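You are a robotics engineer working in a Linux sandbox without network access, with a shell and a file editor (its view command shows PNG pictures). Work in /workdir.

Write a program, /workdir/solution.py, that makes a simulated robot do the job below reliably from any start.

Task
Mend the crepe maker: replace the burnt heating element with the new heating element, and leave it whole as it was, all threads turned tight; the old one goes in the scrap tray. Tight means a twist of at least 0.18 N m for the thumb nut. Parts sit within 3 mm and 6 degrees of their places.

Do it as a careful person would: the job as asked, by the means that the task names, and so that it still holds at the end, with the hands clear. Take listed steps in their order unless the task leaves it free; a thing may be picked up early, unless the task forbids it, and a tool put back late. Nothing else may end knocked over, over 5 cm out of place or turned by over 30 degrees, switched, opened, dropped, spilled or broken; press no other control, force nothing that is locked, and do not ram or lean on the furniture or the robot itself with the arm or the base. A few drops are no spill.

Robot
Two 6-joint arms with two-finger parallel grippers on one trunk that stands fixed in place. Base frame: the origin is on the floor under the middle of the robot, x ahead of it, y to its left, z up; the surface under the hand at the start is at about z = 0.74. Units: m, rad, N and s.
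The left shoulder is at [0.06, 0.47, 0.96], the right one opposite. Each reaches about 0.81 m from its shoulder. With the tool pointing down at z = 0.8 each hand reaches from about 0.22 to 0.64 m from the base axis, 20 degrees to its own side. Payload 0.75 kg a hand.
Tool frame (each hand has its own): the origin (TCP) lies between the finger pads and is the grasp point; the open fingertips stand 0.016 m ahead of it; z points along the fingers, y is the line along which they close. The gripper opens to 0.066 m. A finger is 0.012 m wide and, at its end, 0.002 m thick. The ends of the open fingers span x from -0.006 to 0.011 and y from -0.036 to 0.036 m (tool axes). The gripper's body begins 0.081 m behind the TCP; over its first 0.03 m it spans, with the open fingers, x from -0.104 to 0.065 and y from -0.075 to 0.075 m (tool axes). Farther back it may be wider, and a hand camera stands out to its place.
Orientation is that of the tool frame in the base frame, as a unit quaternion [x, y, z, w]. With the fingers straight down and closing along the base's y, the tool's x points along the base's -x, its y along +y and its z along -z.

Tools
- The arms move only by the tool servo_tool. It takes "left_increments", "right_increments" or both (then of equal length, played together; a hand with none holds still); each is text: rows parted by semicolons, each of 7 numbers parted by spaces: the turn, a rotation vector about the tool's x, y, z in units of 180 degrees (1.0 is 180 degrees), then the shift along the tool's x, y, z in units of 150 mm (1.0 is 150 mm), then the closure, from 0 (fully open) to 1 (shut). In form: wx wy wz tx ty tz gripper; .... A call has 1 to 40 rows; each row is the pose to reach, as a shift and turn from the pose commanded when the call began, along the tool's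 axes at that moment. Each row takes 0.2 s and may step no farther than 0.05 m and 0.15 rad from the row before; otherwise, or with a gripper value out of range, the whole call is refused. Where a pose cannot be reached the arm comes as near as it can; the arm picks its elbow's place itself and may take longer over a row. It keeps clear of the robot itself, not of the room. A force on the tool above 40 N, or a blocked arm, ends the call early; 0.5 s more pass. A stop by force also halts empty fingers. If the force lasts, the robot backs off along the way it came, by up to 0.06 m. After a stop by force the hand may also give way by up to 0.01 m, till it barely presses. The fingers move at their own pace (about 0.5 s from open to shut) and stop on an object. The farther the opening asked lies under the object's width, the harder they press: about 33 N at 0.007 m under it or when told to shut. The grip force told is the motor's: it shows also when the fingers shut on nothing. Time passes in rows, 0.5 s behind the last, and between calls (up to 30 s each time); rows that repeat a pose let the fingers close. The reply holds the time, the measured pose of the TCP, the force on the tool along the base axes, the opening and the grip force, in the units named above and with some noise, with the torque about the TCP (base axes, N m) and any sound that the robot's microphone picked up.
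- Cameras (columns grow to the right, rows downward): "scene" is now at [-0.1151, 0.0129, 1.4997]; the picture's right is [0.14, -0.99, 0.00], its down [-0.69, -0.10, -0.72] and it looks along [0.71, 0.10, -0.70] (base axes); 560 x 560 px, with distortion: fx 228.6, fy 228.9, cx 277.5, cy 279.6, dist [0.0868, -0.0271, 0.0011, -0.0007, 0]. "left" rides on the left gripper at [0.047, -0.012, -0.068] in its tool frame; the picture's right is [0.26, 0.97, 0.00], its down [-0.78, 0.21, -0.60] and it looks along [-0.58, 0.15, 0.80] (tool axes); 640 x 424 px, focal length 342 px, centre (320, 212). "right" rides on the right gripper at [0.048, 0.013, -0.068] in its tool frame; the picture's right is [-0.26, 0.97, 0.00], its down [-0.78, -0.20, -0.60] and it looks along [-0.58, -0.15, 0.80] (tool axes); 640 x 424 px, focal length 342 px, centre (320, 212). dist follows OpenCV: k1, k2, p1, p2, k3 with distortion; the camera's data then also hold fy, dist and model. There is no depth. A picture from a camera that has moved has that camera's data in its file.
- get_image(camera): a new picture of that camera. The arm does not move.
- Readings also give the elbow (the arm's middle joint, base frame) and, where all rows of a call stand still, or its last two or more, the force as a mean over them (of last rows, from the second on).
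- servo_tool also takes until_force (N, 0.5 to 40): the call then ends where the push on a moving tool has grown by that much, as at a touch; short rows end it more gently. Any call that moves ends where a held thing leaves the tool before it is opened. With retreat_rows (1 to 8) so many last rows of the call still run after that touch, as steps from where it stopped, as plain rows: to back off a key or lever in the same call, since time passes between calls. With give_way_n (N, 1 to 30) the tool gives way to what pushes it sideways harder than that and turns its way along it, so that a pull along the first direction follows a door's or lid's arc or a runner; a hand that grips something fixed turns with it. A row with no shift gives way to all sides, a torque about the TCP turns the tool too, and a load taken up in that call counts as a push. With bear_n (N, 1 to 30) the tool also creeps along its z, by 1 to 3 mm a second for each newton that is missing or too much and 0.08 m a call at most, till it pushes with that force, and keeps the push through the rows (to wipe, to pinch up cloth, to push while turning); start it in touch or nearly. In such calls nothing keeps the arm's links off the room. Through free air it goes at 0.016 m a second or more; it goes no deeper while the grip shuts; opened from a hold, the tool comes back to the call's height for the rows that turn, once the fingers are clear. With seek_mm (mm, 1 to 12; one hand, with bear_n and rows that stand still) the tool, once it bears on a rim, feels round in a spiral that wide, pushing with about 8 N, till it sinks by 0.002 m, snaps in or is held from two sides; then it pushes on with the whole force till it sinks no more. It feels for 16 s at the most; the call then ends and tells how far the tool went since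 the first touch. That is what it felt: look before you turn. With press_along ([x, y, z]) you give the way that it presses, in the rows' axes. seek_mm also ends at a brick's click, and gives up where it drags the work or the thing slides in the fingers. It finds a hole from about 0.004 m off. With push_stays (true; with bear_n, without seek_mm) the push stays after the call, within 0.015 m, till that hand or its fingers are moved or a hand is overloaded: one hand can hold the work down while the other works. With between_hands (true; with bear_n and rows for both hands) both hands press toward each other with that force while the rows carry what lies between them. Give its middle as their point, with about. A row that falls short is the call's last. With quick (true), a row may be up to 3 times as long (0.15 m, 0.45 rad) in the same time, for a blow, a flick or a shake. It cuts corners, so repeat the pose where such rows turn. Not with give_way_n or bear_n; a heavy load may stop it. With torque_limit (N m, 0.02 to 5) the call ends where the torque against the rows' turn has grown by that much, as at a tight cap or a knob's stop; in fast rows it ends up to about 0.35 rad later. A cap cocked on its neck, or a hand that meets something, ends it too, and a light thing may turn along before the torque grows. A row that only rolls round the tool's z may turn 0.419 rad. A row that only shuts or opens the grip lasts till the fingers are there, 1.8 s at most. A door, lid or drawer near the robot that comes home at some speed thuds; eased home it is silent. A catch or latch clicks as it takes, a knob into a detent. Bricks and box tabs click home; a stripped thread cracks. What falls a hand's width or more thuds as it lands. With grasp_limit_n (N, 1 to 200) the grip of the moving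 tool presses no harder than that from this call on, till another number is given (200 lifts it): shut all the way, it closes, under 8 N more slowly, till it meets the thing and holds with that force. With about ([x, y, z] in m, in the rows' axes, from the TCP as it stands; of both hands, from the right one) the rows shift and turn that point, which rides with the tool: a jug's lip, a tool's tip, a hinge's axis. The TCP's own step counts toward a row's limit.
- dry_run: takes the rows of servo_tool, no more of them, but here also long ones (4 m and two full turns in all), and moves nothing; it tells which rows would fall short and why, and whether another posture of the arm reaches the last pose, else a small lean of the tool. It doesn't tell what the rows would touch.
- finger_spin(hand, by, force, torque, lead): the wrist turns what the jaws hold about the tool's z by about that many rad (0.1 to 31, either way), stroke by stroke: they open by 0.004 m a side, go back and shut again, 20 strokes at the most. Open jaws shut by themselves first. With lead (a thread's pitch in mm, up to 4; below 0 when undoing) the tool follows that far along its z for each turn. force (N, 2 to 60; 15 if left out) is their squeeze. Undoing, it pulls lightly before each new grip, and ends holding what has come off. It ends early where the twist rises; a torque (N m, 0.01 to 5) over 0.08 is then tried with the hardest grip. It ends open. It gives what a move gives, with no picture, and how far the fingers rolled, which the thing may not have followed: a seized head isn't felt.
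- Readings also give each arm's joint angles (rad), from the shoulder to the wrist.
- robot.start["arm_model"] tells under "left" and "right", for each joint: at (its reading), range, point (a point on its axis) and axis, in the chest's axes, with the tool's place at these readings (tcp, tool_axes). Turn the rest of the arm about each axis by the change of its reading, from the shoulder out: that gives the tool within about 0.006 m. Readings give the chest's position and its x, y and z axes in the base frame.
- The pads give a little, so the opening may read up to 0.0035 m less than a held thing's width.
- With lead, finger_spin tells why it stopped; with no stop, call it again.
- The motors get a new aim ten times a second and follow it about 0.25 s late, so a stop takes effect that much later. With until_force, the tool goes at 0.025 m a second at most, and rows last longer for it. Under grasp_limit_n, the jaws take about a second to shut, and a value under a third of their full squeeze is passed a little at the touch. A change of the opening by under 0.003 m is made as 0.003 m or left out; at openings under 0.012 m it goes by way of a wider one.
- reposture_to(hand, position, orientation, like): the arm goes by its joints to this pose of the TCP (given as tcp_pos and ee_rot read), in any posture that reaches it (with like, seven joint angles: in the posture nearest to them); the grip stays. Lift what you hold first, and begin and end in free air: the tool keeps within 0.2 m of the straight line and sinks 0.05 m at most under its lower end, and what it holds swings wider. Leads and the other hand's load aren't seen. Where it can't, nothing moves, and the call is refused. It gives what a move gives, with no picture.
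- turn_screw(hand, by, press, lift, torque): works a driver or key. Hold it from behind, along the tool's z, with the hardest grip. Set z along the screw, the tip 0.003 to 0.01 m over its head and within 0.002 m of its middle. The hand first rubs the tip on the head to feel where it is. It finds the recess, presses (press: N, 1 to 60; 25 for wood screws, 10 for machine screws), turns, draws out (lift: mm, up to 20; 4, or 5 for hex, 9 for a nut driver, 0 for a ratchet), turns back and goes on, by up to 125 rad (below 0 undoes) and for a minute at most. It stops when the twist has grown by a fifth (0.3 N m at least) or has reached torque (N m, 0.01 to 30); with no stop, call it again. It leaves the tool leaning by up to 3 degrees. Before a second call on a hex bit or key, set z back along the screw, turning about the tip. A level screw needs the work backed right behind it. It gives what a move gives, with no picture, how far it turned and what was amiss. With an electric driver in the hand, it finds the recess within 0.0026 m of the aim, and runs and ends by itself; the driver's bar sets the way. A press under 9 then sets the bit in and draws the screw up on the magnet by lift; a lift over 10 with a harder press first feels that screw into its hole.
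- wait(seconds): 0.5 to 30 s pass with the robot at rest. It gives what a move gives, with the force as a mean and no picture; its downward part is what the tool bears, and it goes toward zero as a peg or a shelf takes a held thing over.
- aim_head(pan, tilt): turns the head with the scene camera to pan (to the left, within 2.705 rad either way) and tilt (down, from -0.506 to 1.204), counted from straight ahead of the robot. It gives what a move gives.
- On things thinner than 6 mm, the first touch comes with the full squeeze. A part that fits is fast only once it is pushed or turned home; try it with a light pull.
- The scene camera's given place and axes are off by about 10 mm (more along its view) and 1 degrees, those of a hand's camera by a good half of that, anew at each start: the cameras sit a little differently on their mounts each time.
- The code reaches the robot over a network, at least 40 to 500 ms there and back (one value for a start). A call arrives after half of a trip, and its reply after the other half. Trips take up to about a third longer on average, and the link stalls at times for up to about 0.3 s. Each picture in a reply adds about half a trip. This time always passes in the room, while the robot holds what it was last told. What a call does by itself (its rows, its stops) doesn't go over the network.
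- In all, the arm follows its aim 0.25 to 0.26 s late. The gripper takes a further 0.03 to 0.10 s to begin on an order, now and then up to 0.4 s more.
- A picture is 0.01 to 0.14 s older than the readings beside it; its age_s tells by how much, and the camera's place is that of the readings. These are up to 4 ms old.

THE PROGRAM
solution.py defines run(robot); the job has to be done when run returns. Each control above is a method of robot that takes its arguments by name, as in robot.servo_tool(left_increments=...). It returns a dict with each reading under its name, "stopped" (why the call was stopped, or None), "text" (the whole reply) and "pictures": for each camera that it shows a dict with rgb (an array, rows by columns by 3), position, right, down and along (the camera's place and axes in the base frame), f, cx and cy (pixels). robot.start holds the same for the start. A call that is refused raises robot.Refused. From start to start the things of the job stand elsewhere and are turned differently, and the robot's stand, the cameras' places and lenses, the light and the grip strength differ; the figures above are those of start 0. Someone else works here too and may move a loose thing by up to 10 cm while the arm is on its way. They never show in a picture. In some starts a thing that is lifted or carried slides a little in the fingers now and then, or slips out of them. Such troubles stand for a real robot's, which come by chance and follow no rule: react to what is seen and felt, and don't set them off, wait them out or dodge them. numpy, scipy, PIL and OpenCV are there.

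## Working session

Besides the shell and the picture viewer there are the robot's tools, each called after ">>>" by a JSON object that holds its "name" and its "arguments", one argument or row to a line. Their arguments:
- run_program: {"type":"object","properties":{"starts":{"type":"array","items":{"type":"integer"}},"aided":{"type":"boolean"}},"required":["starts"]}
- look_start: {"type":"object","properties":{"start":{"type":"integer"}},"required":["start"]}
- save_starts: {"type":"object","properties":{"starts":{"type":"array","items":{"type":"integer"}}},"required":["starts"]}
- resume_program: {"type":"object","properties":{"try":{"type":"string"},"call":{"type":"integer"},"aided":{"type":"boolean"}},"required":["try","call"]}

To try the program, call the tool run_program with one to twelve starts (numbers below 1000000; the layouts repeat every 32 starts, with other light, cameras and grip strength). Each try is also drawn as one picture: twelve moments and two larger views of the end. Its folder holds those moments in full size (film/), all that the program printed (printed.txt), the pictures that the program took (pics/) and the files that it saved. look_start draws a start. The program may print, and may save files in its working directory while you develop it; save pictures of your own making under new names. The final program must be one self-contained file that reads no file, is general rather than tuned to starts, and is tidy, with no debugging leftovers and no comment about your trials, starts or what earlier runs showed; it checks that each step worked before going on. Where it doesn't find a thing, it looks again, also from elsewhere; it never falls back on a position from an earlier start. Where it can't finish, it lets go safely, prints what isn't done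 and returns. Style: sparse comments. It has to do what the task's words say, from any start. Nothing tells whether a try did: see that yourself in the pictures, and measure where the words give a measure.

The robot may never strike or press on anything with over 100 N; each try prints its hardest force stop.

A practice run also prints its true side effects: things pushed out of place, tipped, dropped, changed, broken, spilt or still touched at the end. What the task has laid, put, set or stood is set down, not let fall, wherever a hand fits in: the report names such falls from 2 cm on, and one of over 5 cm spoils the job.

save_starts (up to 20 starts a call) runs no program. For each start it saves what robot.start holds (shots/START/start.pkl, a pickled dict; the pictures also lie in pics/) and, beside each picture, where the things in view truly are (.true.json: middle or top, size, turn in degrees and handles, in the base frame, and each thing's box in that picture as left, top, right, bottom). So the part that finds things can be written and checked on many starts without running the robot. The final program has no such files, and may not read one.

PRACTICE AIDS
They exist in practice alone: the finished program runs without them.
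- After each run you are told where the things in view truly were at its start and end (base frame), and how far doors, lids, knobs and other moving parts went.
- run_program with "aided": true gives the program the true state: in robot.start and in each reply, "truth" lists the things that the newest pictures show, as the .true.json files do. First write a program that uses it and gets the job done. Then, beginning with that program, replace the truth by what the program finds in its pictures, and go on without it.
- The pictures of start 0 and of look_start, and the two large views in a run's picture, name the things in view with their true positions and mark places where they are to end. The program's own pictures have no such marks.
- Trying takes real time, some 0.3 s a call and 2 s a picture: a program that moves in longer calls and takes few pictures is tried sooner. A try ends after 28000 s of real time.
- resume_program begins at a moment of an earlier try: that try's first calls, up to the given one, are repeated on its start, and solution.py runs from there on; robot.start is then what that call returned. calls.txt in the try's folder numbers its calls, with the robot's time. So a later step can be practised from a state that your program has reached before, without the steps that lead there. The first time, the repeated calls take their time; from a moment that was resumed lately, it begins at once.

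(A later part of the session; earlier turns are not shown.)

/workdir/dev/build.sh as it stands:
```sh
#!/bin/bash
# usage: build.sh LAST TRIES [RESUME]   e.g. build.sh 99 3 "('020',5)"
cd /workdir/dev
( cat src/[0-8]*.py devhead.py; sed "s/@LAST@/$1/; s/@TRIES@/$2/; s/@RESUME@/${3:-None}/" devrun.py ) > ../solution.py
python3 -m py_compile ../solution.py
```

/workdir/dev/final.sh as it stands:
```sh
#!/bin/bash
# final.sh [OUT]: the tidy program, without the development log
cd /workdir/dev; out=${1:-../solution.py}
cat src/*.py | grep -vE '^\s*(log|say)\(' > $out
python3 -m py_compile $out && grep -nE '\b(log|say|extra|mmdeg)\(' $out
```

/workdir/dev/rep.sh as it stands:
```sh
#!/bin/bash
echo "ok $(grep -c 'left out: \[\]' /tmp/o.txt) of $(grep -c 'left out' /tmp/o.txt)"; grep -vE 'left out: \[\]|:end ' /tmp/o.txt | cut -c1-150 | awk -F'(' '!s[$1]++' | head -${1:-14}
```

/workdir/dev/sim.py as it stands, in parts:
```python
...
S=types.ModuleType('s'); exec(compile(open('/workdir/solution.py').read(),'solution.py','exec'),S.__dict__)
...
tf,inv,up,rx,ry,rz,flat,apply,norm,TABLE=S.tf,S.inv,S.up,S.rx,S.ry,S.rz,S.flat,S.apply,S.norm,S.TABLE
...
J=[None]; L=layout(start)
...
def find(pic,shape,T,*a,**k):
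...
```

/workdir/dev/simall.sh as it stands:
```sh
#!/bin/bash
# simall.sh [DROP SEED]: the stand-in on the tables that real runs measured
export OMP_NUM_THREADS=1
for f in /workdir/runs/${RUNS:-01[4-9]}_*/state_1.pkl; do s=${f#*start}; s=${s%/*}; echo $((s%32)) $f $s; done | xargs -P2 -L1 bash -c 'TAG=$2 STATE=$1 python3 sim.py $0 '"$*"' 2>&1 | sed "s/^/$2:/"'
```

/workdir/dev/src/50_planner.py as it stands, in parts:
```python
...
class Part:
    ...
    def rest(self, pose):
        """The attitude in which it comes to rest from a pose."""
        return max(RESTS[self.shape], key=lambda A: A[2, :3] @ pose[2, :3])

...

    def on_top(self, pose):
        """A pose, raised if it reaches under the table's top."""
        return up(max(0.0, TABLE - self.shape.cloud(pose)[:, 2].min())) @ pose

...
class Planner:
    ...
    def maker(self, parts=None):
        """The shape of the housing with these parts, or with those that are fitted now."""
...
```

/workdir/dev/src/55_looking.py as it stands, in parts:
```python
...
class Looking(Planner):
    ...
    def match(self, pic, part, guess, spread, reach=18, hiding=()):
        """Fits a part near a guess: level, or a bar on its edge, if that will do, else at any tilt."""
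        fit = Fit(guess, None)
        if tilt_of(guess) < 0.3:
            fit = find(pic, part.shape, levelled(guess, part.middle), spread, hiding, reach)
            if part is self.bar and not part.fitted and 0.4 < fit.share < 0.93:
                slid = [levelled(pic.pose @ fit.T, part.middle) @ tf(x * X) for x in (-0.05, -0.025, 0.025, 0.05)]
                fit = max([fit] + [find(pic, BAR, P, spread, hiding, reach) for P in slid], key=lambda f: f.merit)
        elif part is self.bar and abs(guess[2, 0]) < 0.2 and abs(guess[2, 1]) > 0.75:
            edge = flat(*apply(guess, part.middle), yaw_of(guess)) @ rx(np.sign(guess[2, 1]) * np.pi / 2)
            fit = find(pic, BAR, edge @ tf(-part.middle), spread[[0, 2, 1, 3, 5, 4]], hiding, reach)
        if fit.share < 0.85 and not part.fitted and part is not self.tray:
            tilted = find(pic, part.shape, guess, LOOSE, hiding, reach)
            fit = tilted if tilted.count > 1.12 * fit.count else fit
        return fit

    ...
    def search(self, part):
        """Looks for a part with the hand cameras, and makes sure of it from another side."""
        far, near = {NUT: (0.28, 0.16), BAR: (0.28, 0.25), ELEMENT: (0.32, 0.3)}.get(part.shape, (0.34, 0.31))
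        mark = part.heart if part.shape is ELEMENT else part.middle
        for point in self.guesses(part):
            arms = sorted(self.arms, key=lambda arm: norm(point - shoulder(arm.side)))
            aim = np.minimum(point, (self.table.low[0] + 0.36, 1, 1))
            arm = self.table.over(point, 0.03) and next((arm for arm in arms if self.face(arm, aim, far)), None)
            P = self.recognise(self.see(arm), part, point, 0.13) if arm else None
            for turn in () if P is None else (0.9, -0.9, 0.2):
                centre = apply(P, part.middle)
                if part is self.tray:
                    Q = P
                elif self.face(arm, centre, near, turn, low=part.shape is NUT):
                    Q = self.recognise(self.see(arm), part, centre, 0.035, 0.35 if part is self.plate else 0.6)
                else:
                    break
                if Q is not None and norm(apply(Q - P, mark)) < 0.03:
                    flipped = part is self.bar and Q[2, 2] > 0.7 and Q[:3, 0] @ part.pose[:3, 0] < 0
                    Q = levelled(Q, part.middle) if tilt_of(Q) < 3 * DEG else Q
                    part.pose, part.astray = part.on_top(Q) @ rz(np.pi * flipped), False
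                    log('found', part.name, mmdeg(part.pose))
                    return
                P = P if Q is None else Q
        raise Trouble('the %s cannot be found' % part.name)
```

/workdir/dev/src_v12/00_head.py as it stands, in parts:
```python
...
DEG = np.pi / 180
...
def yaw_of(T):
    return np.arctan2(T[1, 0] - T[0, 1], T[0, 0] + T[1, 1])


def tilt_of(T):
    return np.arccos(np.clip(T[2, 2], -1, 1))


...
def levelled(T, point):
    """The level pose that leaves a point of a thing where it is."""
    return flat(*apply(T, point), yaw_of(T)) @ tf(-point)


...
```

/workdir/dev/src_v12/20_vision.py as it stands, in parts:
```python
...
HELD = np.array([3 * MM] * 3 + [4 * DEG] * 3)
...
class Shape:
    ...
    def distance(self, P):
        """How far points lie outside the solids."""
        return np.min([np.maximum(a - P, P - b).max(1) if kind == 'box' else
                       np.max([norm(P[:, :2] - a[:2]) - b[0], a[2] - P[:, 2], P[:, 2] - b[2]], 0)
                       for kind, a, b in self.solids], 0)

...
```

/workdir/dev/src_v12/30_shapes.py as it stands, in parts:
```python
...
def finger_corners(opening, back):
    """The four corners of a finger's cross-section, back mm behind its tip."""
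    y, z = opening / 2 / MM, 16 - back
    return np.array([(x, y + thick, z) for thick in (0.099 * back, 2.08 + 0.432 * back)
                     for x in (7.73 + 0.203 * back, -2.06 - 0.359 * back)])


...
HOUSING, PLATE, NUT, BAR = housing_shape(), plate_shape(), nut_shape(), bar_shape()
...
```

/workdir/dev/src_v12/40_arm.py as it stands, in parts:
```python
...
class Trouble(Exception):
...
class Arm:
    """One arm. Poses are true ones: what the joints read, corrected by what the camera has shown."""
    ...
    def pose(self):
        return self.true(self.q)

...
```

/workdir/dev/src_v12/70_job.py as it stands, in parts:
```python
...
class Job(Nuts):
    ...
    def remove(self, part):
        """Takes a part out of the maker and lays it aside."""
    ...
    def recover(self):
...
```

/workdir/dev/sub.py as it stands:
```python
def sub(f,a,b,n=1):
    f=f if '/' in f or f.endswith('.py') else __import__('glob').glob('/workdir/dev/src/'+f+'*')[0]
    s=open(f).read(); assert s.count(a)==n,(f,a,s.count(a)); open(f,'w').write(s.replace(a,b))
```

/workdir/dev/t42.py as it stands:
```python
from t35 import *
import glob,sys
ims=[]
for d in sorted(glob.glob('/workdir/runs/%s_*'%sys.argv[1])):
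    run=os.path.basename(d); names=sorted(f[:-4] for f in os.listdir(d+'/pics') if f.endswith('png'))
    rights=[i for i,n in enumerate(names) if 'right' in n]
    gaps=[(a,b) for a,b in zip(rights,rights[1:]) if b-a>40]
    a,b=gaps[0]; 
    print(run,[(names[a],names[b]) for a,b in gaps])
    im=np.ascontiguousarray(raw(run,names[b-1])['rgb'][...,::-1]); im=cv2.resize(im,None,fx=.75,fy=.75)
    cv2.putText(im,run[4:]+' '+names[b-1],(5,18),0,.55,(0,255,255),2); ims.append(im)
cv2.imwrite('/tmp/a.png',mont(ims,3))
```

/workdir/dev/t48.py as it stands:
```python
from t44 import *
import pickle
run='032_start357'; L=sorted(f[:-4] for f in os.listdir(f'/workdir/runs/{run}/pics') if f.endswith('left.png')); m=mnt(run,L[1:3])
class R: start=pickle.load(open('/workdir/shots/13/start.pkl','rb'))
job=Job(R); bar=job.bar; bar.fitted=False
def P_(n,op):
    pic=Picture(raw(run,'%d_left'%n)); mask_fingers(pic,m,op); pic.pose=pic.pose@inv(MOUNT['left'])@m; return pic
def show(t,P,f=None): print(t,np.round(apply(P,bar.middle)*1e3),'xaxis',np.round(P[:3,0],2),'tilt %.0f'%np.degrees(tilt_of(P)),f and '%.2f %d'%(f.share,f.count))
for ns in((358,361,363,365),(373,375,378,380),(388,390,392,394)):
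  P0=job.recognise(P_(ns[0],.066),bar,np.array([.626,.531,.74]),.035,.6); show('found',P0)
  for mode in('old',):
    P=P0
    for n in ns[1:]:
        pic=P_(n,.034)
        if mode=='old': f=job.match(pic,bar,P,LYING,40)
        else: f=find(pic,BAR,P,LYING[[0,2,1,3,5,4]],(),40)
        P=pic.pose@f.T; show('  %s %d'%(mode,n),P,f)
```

```bash
cd /workdir/dev; export OMP_NUM_THREADS=1; python3 - <<'EOF'
from sub import sub
sub('55','''        elif part is self.bar and abs(guess[2, 0]) < 0.2 and abs(guess[2, 1]) > 0.75:
            edge = flat(*apply(guess, part.middle), yaw_of(guess)) @ rx(np.sign(guess[2, 1]) * np.pi / 2)
            fit = find(pic, BAR, edge @ tf(-part.middle), spread[[0, 2, 1, 3, 5, 4]], hiding, reach)
''','''        elif part.on_edge(guess) is not guess:
            fit = find(pic, BAR, part.on_edge(guess), spread[[0, 2, 1, 3, 5, 4]], hiding, reach)
''')
sub('55','''Q = levelled(Q, part.middle) if tilt_of(Q) < 3 * DEG else Q
''','''Q = levelled(Q, part.middle) if tilt_of(Q) < 3 * DEG else part.on_edge(Q)
''')
sub('50','''    def on_top(self, pose):''','''    def on_edge(self, pose):
        """A pose; for a bar that is nearly on its edge on the table, the one that is exactly so."""
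        middle = apply(pose, self.middle)
        if self.shape is not BAR or abs(pose[2, 0]) > 0.2 or abs(pose[2, 1]) < 0.75 or middle[2] > TABLE + 0.03:
            return pose
        return flat(*middle, yaw_of(pose)) @ rx(np.sign(pose[2, 1]) * np.pi / 2) @ tf(-self.middle)

    def on_top(self, pose):''')
EOF
cat > stud.py <<'EOF'
# POST hook: the bar lies beside the posts; fingers that meet the maker are stopped
j=J[0]; bar=j.bar; M0=j.rig.anchor.copy(); keep=dict(W)
dense=lambda o:np.vstack([np.linspace(a,b,12)*(1,g,1) for g in(1,-1) for k in range(0,46,3) for c in[S.finger_corners(o,k)] for a,b in((c[0],c[1]),(c[2],c[3]),((c[0]+c[2])/2,(c[1]+c[3])/2))])*1e-3
_ap=S.Arm.approach; GP=[]
def ap(s,T):
    g=j.maker().distance(apply(inv(j.rig.anchor)@T,dense(r.op[s.name]))).min(); GP.append(round(g*1e3,1))
    if g<-.001 or (BL and len(GP)==1): raise S.Trouble('come down')
    _ap(s,T)
S.Arm.approach=ap
for n in range(12):
    j.rig.anchor=M0.copy(); W.clear(); W.update(keep); HELD.clear(); GP.clear(); j.blocked=[]; BL=n>=8
    y=rng.choice([-1,1])*rng.uniform(.0195,.03) if n else -.02
    W[bar]=M0@tf((rng.uniform(-.015,.015),y,.0744))@rz(rng.uniform(-.03,.03)); bar.pose,bar.fitted,bar.astray=W[bar],False,True; tr_=[]
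    for k in range(8):
        try:
            if k: j.recover()
            j.remove(bar); break
        except S.Trouble as e: tr_.append(str(e)[:30])
    else: tr_.append('FAILED')
    print(start,'y %.0f'%(y*1e3),[float(g) for g in GP],tr_)
    for a in j.arms: a.load=None; a.grip=0.
    HELD.clear(); j.rest(*j.arms)
EOF
./build.sh 7 8; for s in 223 197; do echo $s; done | xargs -P2 -L1 bash -c 'TAG=$0 STATE=$(ls /workdir/runs/020_start$0/state_1.pkl) POST=/workdir/dev/stud.py timeout 60 python3 sim.py $(($0%32)) > /tmp/s$0.txt 2>&1'; cat /tmp/s223.txt /tmp/s197.txt; timeout 50 python3 t48.py | head -4
```

```text
end 162 340.6999999999999 7
31 left out: ['new element', 'left thumb nut', 'right thumb nut', 'plate', 'inner thumb nut'] 341 s [162] [59] 0 drops cpu 7 gap 123 call 31
31 y -20 [0.0, 76.7] []
31 y -26 [1.3] []
31 y 27 [3.1] []
31 y -24 [9.8, 303.5] []
31 y -24 [9.3, 303.5] []
31 y 23 [8.3, 303.5] []
31 y -26 [7.8, 303.5] []
31 y -24 [1.6] []
31 y 24 [5.3, 17.4, 303.5] ['come down']
31 y 27 [-1.9, 17.4, 303.4] ['come down']
31 y -20 [12.9, 9.6, 296.9] ['come down']
31 y -22 [10.8, 10.6, 296.9] ['come down']
end 169 345.4999999999999 4
5 left out: ['new element', 'left thumb nut', 'right thumb nut', 'plate', 'inner thumb nut'] 345 s [169] [60] 0 drops cpu 5 gap 25 call 34
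5 y -20 [11.8, 182.1] []
5 y -29 [-0.9] []
5 y 27 [5.9] []
5 y 28 [-1.5, 9.8, 182.1] ['come down']
5 y -23 [2.3, 55.2] []
5 y 28 [-0.8] []
5 y -25 [2.0] []
5 y 22 [-1.1, 17.4, 182.3] ['come down']
5 y -22 [-1.3, 11.3, 182.1] ['come down']
5 y 27 [1.4, 17.4, 182.1] ['come down']
5 y 25 [1.7, 17.4, 182.1] ['come down']
5 y 29 [-0.0, 11.5, 182.1] ['come down']
found [635. 543. 755.] xaxis [ 0.99 -0.06  0.1 ] tilt 114 None
  old 361 [637. 527. 755.] xaxis [ 1.   -0.05  0.  ] tilt 91 0.87 211
  old 363 [637. 525. 755.] xaxis [ 1.   -0.05 -0.  ] tilt 91 0.85 205
  old 365 [635. 525. 755.] xaxis [ 1.   -0.04  0.01] tilt 91 0.83 184
```

```bash
cd /workdir/dev; export OMP_NUM_THREADS=1; ./build.sh 99 8; RUNS='020' timeout 100 ./simall.sh 0.08 2 > /tmp/o.txt; pkill -f sim.py; ./rep.sh; ./final.sh; cp ../solution.py final_v13.py; rm -rf src_v13; cp -r src src_v13; python3 unused.py ../solution.py | grep -v ' self$'; awk 'length>120' ../solution.py | wc -l
```

```text
ok 12 of 12
1003:        r, g, b = cv2.split(np.log(cv2.GaussianBlur(pic.sample(uv, pic.rgb).astype(np.float32), (0, 0), 0.7) + 3))
0
```

>>> {"name": "run_program", "arguments": {
  "starts": [385,389,390,395,396,399,404,408,412,415],
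  "aided": false
}}

```text
start 385: the program ran to its end; ended at 1238 s after 638 calls; force stops 0; side effects: none; picture: runs/033_start385/film.png
truly, at the start (base frame, m): crepe maker housing middle [0.485, 0.096, 0.801], turned -74.0 degrees; heating element middle [0.423, -0.226, 0.752], turned -4.0 degrees; crepe plate middle [0.485, 0.096, 0.834], turned -74.0 degrees; thumb nut middle [0.449, 0.221, 0.858], turned -74.0 degrees; thumb nut middle [0.521, -0.029, 0.858], turned -74.0 degrees; maker scrap top [0.65, -0.32, 0.744], turned -90.0 degrees
truly, at the end (base frame, m): crepe maker housing middle [0.489, 0.117, 0.801], turned -72.0 degrees; crepe plate middle [0.488, 0.116, 0.834], turned -72.0 degrees; thumb nut middle [0.448, 0.241, 0.858], turned 121.0 degrees; thumb nut middle [0.529, -0.006, 0.858], turned -126.0 degrees; burnt heating element middle [0.659, -0.311, 0.756], turned -120.0 degrees; maker scrap top [0.65, -0.32, 0.744], turned -90.0 degrees
lay the new element ready: the new element is not where it was
Done.

start 389: the program ran to its end; ended at 990 s after 546 calls; force stops 0; side effects: none; picture: runs/033_start389/film.png
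truly, at the start (base frame, m): crepe maker housing middle [0.464, 0.188, 0.801], turned -131.0 degrees; heating element middle [0.339, -0.25, 0.752], turned 156.0 degrees; crepe plate middle [0.464, 0.188, 0.834], turned -131.0 degrees; thumb nut middle [0.549, 0.286, 0.858], turned -131.0 degrees; thumb nut middle [0.378, 0.09, 0.858], turned -131.0 degrees; maker scrap top [0.6, -0.17, 0.744], turned -90.0 degrees; scrap tray middle [0.6, -0.17, 0.751], turned -90.0 degrees
truly, at the end (base frame, m): crepe maker housing middle [0.455, 0.195, 0.801], turned -131.0 degrees; crepe plate middle [0.454, 0.194, 0.834], turned -131.0 degrees; thumb nut middle [0.54, 0.293, 0.858], turned 17.0 degrees; thumb nut middle [0.37, 0.096, 0.858], turned 161.0 degrees; burnt heating element middle [0.601, -0.167, 0.756], turned -89.0 degrees; maker scrap top [0.6, -0.17, 0.744], turned -90.0 degrees; strawberry crepe roll middle [0.365, -0.965, 0.75], turned 0.0 degrees
Done.

start 390: the program ran to its end; ended at 1159 s after 596 calls; force stops 0; side effects: none; picture: runs/033_start390/film.png
truly, at the start (base frame, m): crepe maker housing middle [0.5, 0.137, 0.801], turned -82.0 degrees; heating element middle [0.417, -0.407, 0.752], turned -151.0 degrees; crepe plate middle [0.5, 0.137, 0.834], turned -82.0 degrees; thumb nut middle [0.481, 0.266, 0.858], turned -82.0 degrees; thumb nut middle [0.519, 0.009, 0.858], turned -82.0 degrees; maker scrap top [0.65, -0.27, 0.744], turned -90.0 degrees; scrap tray middle [0.65, -0.27, 0.751], turned -90.0 degrees
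truly, at the end (base frame, m): crepe maker housing middle [0.49, 0.137, 0.801], turned -83.0 degrees; crepe plate middle [0.49, 0.137, 0.834], turned -82.0 degrees; thumb nut middle [0.474, 0.266, 0.858], turned 76.0 degrees; thumb nut middle [0.507, 0.008, 0.858], turned -145.0 degrees; burnt heating element middle [0.655, -0.272, 0.756], turned -90.0 degrees; maker scrap top [0.65, -0.27, 0.744], turned -90.0 degrees
Done.

start 395: the program ran to its end; ended at 1254 s after 594 calls; force stops 0; side effects: none; picture: runs/033_start395/film.png
truly, at the start (base frame, m): crepe maker housing middle [0.561, 0.291, 0.801], turned -102.0 degrees; heating element middle [0.42, -0.027, 0.752], turned -69.0 degrees; crepe plate middle [0.561, 0.291, 0.834], turned -102.0 degrees; thumb nut middle [0.587, 0.419, 0.858], turned -102.0 degrees; thumb nut middle [0.535, 0.164, 0.858], turned -102.0 degrees; maker scrap top [0.65, -0.22, 0.744], turned -90.0 degrees; scrap tray middle [0.65, -0.22, 0.751], turned -90.0 degrees
truly, at the end (base frame, m): crepe maker housing middle [0.563, 0.278, 0.801], turned -104.0 degrees; crepe plate middle [0.562, 0.279, 0.834], turned -104.0 degrees; thumb nut middle [0.594, 0.404, 0.858], turned 61.0 degrees; thumb nut middle [0.533, 0.151, 0.858], turned -172.0 degrees; burnt heating element middle [0.638, -0.22, 0.756], turned -75.0 degrees; maker scrap top [0.649, -0.22, 0.744], turned -90.0 degrees; strawberry crepe roll middle [0.415, -1.015, 0.75], turned 0.0 degrees
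take the inner thumb nut off: the inner thumb nut has slipped out of the fingers
screw the right thumb nut tight: the right thumb nut is not where it was
Done.

start 396: the program ran to its end; ended at 1362 s after 575 calls; force stops 0; side effects: none; picture: runs/033_start396/film.png
truly, at the start (base frame, m): crepe maker housing middle [0.438, 0.115, 0.801], turned -99.0 degrees; heating element middle [0.343, -0.243, 0.752], turned 121.0 degrees; crepe plate middle [0.438, 0.115, 0.834], turned -99.0 degrees; thumb nut middle [0.459, 0.243, 0.858], turned -99.0 degrees; thumb nut middle [0.417, -0.013, 0.858], turned -99.0 degrees; maker scrap top [0.6, -0.37, 0.744], turned -90.0 degrees; leaflet middle [0.706, 0.01, 0.873], turned -90.0 degrees
truly, at the end (base frame, m): crepe maker housing middle [0.442, 0.129, 0.801], turned -102.0 degrees; crepe plate middle [0.442, 0.127, 0.834], turned -102.0 degrees; thumb nut middle [0.47, 0.256, 0.858], turned 125.0 degrees; thumb nut middle [0.414, 0.002, 0.858], turned -152.0 degrees; burnt heating element middle [0.603, -0.367, 0.756], turned 166.0 degrees; maker scrap top [0.6, -0.37, 0.744], turned -90.0 degrees
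Done.

start 399: the program ran to its end; ended at 1114 s after 593 calls; force stops 0; side effects: none; picture: runs/033_start399/film.png
truly, at the start (base frame, m): crepe maker housing middle [0.531, 0.15, 0.801], turned -96.0 degrees; heating element middle [0.384, -0.398, 0.752], turned -68.0 degrees; crepe plate middle [0.531, 0.15, 0.834], turned -96.0 degrees; thumb nut middle [0.545, 0.279, 0.858], turned -96.0 degrees; thumb nut middle [0.516, 0.021, 0.858], turned -96.0 degrees; maker scrap top [0.65, -0.32, 0.744], turned -90.0 degrees; scrap tray middle [0.65, -0.32, 0.751], turned -90.0 degrees
truly, at the end (base frame, m): crepe maker housing middle [0.545, 0.16, 0.801], turned -91.0 degrees; crepe plate middle [0.546, 0.162, 0.834], turned -91.0 degrees; thumb nut middle [0.549, 0.29, 0.858], turned 94.0 degrees; thumb nut middle [0.542, 0.03, 0.858], turned -173.0 degrees; burnt heating element middle [0.652, -0.315, 0.756], turned -120.0 degrees; maker scrap top [0.65, -0.32, 0.744], turned -90.0 degrees
Done.

start 404: the program ran to its end; ended at 1210 s after 615 calls; force stops 0; side effects: none; picture: runs/033_start404/film.png
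truly, at the start (base frame, m): crepe maker housing middle [0.423, 0.142, 0.801], turned -94.0 degrees; heating element middle [0.37, -0.317, 0.752], turned -73.0 degrees; crepe plate middle [0.423, 0.142, 0.834], turned -94.0 degrees; thumb nut middle [0.433, 0.272, 0.858], turned -94.0 degrees; thumb nut middle [0.414, 0.012, 0.858], turned -94.0 degrees; maker scrap top [0.6, -0.27, 0.744], turned -90.0 degrees
truly, at the end (base frame, m): crepe maker housing middle [0.42, 0.148, 0.801], turned -93.0 degrees; crepe plate middle [0.419, 0.148, 0.834], turned -93.0 degrees; thumb nut middle [0.427, 0.278, 0.858], turned 98.0 degrees; thumb nut middle [0.413, 0.018, 0.858], turned -132.0 degrees; burnt heating element middle [0.6, -0.269, 0.756], turned -134.0 degrees; maker scrap top [0.6, -0.27, 0.744], turned -90.0 degrees
plug the new element in: the new element is not where it was
Done.

start 408: the program ran to its end; ended at 1239 s after 585 calls; force stops 0; side effects: none; picture: runs/033_start408/film.png
truly, at the start (base frame, m): crepe maker housing middle [0.51, 0.249, 0.801], turned -143.0 degrees; heating element middle [0.379, -0.1, 0.752], turned -69.0 degrees; crepe plate middle [0.51, 0.249, 0.834], turned -143.0 degrees; thumb nut middle [0.614, 0.327, 0.858], turned -143.0 degrees; thumb nut middle [0.406, 0.171, 0.858], turned -143.0 degrees; maker scrap top [0.65, -0.27, 0.744], turned -90.0 degrees
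truly, at the end (base frame, m): crepe maker housing middle [0.515, 0.246, 0.801], turned -138.0 degrees; crepe plate middle [0.515, 0.246, 0.834], turned -138.0 degrees; thumb nut middle [0.612, 0.333, 0.858], turned 54.0 degrees; thumb nut middle [0.418, 0.16, 0.858], turned 129.0 degrees; burnt heating element middle [0.659, -0.27, 0.756], turned -105.0 degrees; maker scrap top [0.65, -0.27, 0.744], turned -90.0 degrees
plug the new element in: the new element is not where it was
Done.

start 412: the program ran to its end; ended at 1179 s after 619 calls; force stops 0; side effects: none; picture: runs/033_start412/film.png
truly, at the start (base frame, m): crepe maker housing middle [0.487, 0.236, 0.801], turned -76.0 degrees; heating element middle [0.341, -0.221, 0.752], turned 168.0 degrees; crepe plate middle [0.487, 0.236, 0.834], turned -76.0 degrees; thumb nut middle [0.455, 0.362, 0.858], turned -76.0 degrees; thumb nut middle [0.519, 0.11, 0.858], turned -76.0 degrees; maker scrap top [0.6, -0.17, 0.744], turned -90.0 degrees
truly, at the end (base frame, m): crepe maker housing middle [0.489, 0.243, 0.801], turned -68.0 degrees; crepe plate middle [0.488, 0.243, 0.834], turned -68.0 degrees; thumb nut middle [0.441, 0.364, 0.858], turned 146.0 degrees; thumb nut middle [0.538, 0.123, 0.858], turned -113.0 degrees; burnt heating element middle [0.602, -0.167, 0.756], turned -135.0 degrees; maker scrap top [0.6, -0.17, 0.744], turned -90.0 degrees; strawberry crepe roll middle [0.365, -0.965, 0.75], turned 0.0 degrees
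lay the new element ready: the new element has slipped out of the fingers
Done.

start 415: the program ran to its end; ended at 1344 s after 636 calls; force stops 0; side effects: none; picture: runs/033_start415/film.png
truly, at the start (base frame, m): crepe maker housing middle [0.555, 0.282, 0.801], turned -120.0 degrees; heating element middle [0.429, -0.1, 0.752], turned -173.0 degrees; crepe plate middle [0.555, 0.282, 0.834], turned -120.0 degrees; thumb nut middle [0.621, 0.394, 0.858], turned -120.0 degrees; thumb nut middle [0.49, 0.17, 0.858], turned -120.0 degrees; maker scrap top [0.7, -0.17, 0.744], turned -90.0 degrees
truly, at the end (base frame, m): crepe maker housing middle [0.543, 0.275, 0.801], turned -122.0 degrees; crepe plate middle [0.544, 0.275, 0.834], turned -122.0 degrees; thumb nut middle [0.611, 0.386, 0.858], turned 66.0 degrees; thumb nut middle [0.475, 0.165, 0.858], turned -138.0 degrees; burnt heating element middle [0.696, -0.162, 0.756], turned -135.0 degrees; maker scrap top [0.7, -0.17, 0.744], turned -90.0 degrees; strawberry crepe roll middle [0.465, -0.965, 0.75], turned 0.0 degrees
put the plate back: the plate has slipped out of the fingers
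put the plate back: the plate has slipped out of the fingers
Done.
```

```bash
cd /workdir/dev; cmp ../solution.py final_v13.py && cmp ../solution.py ../runs/033_start415/solution.py && echo same; timeout 25 python3 t42.py 033 >/dev/null
```

```text
same
```

View /tmp/a.png

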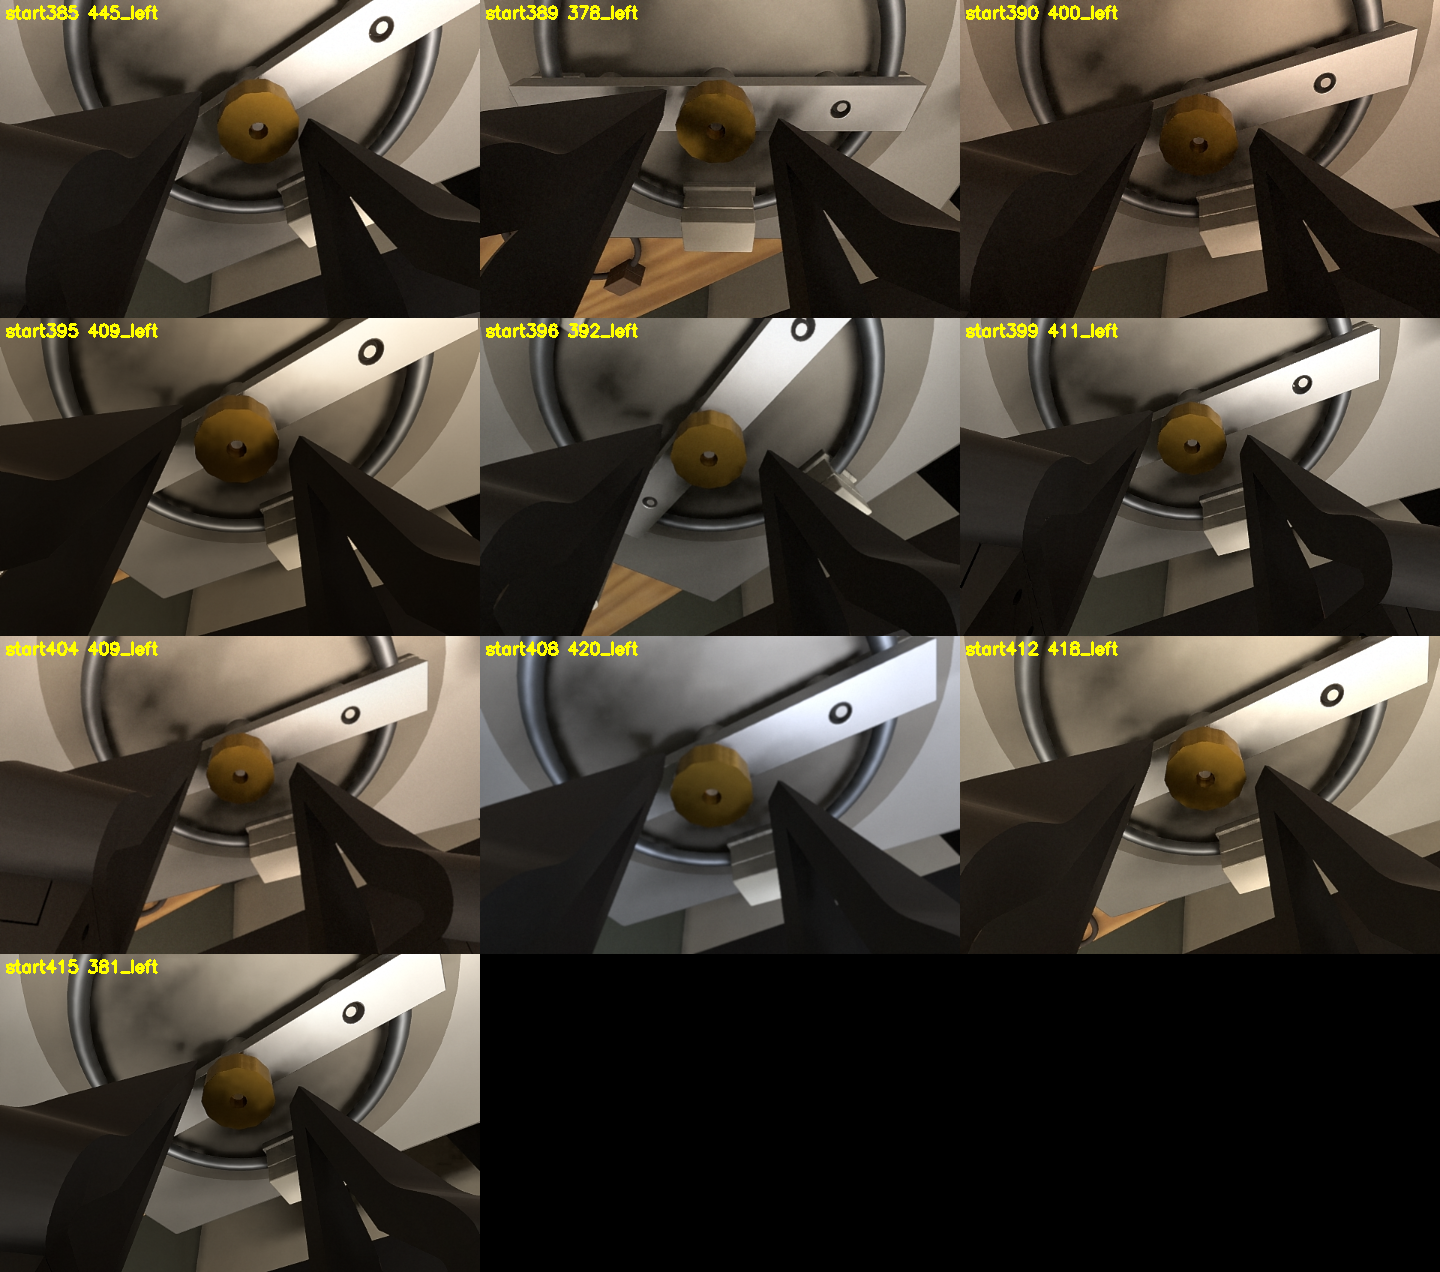

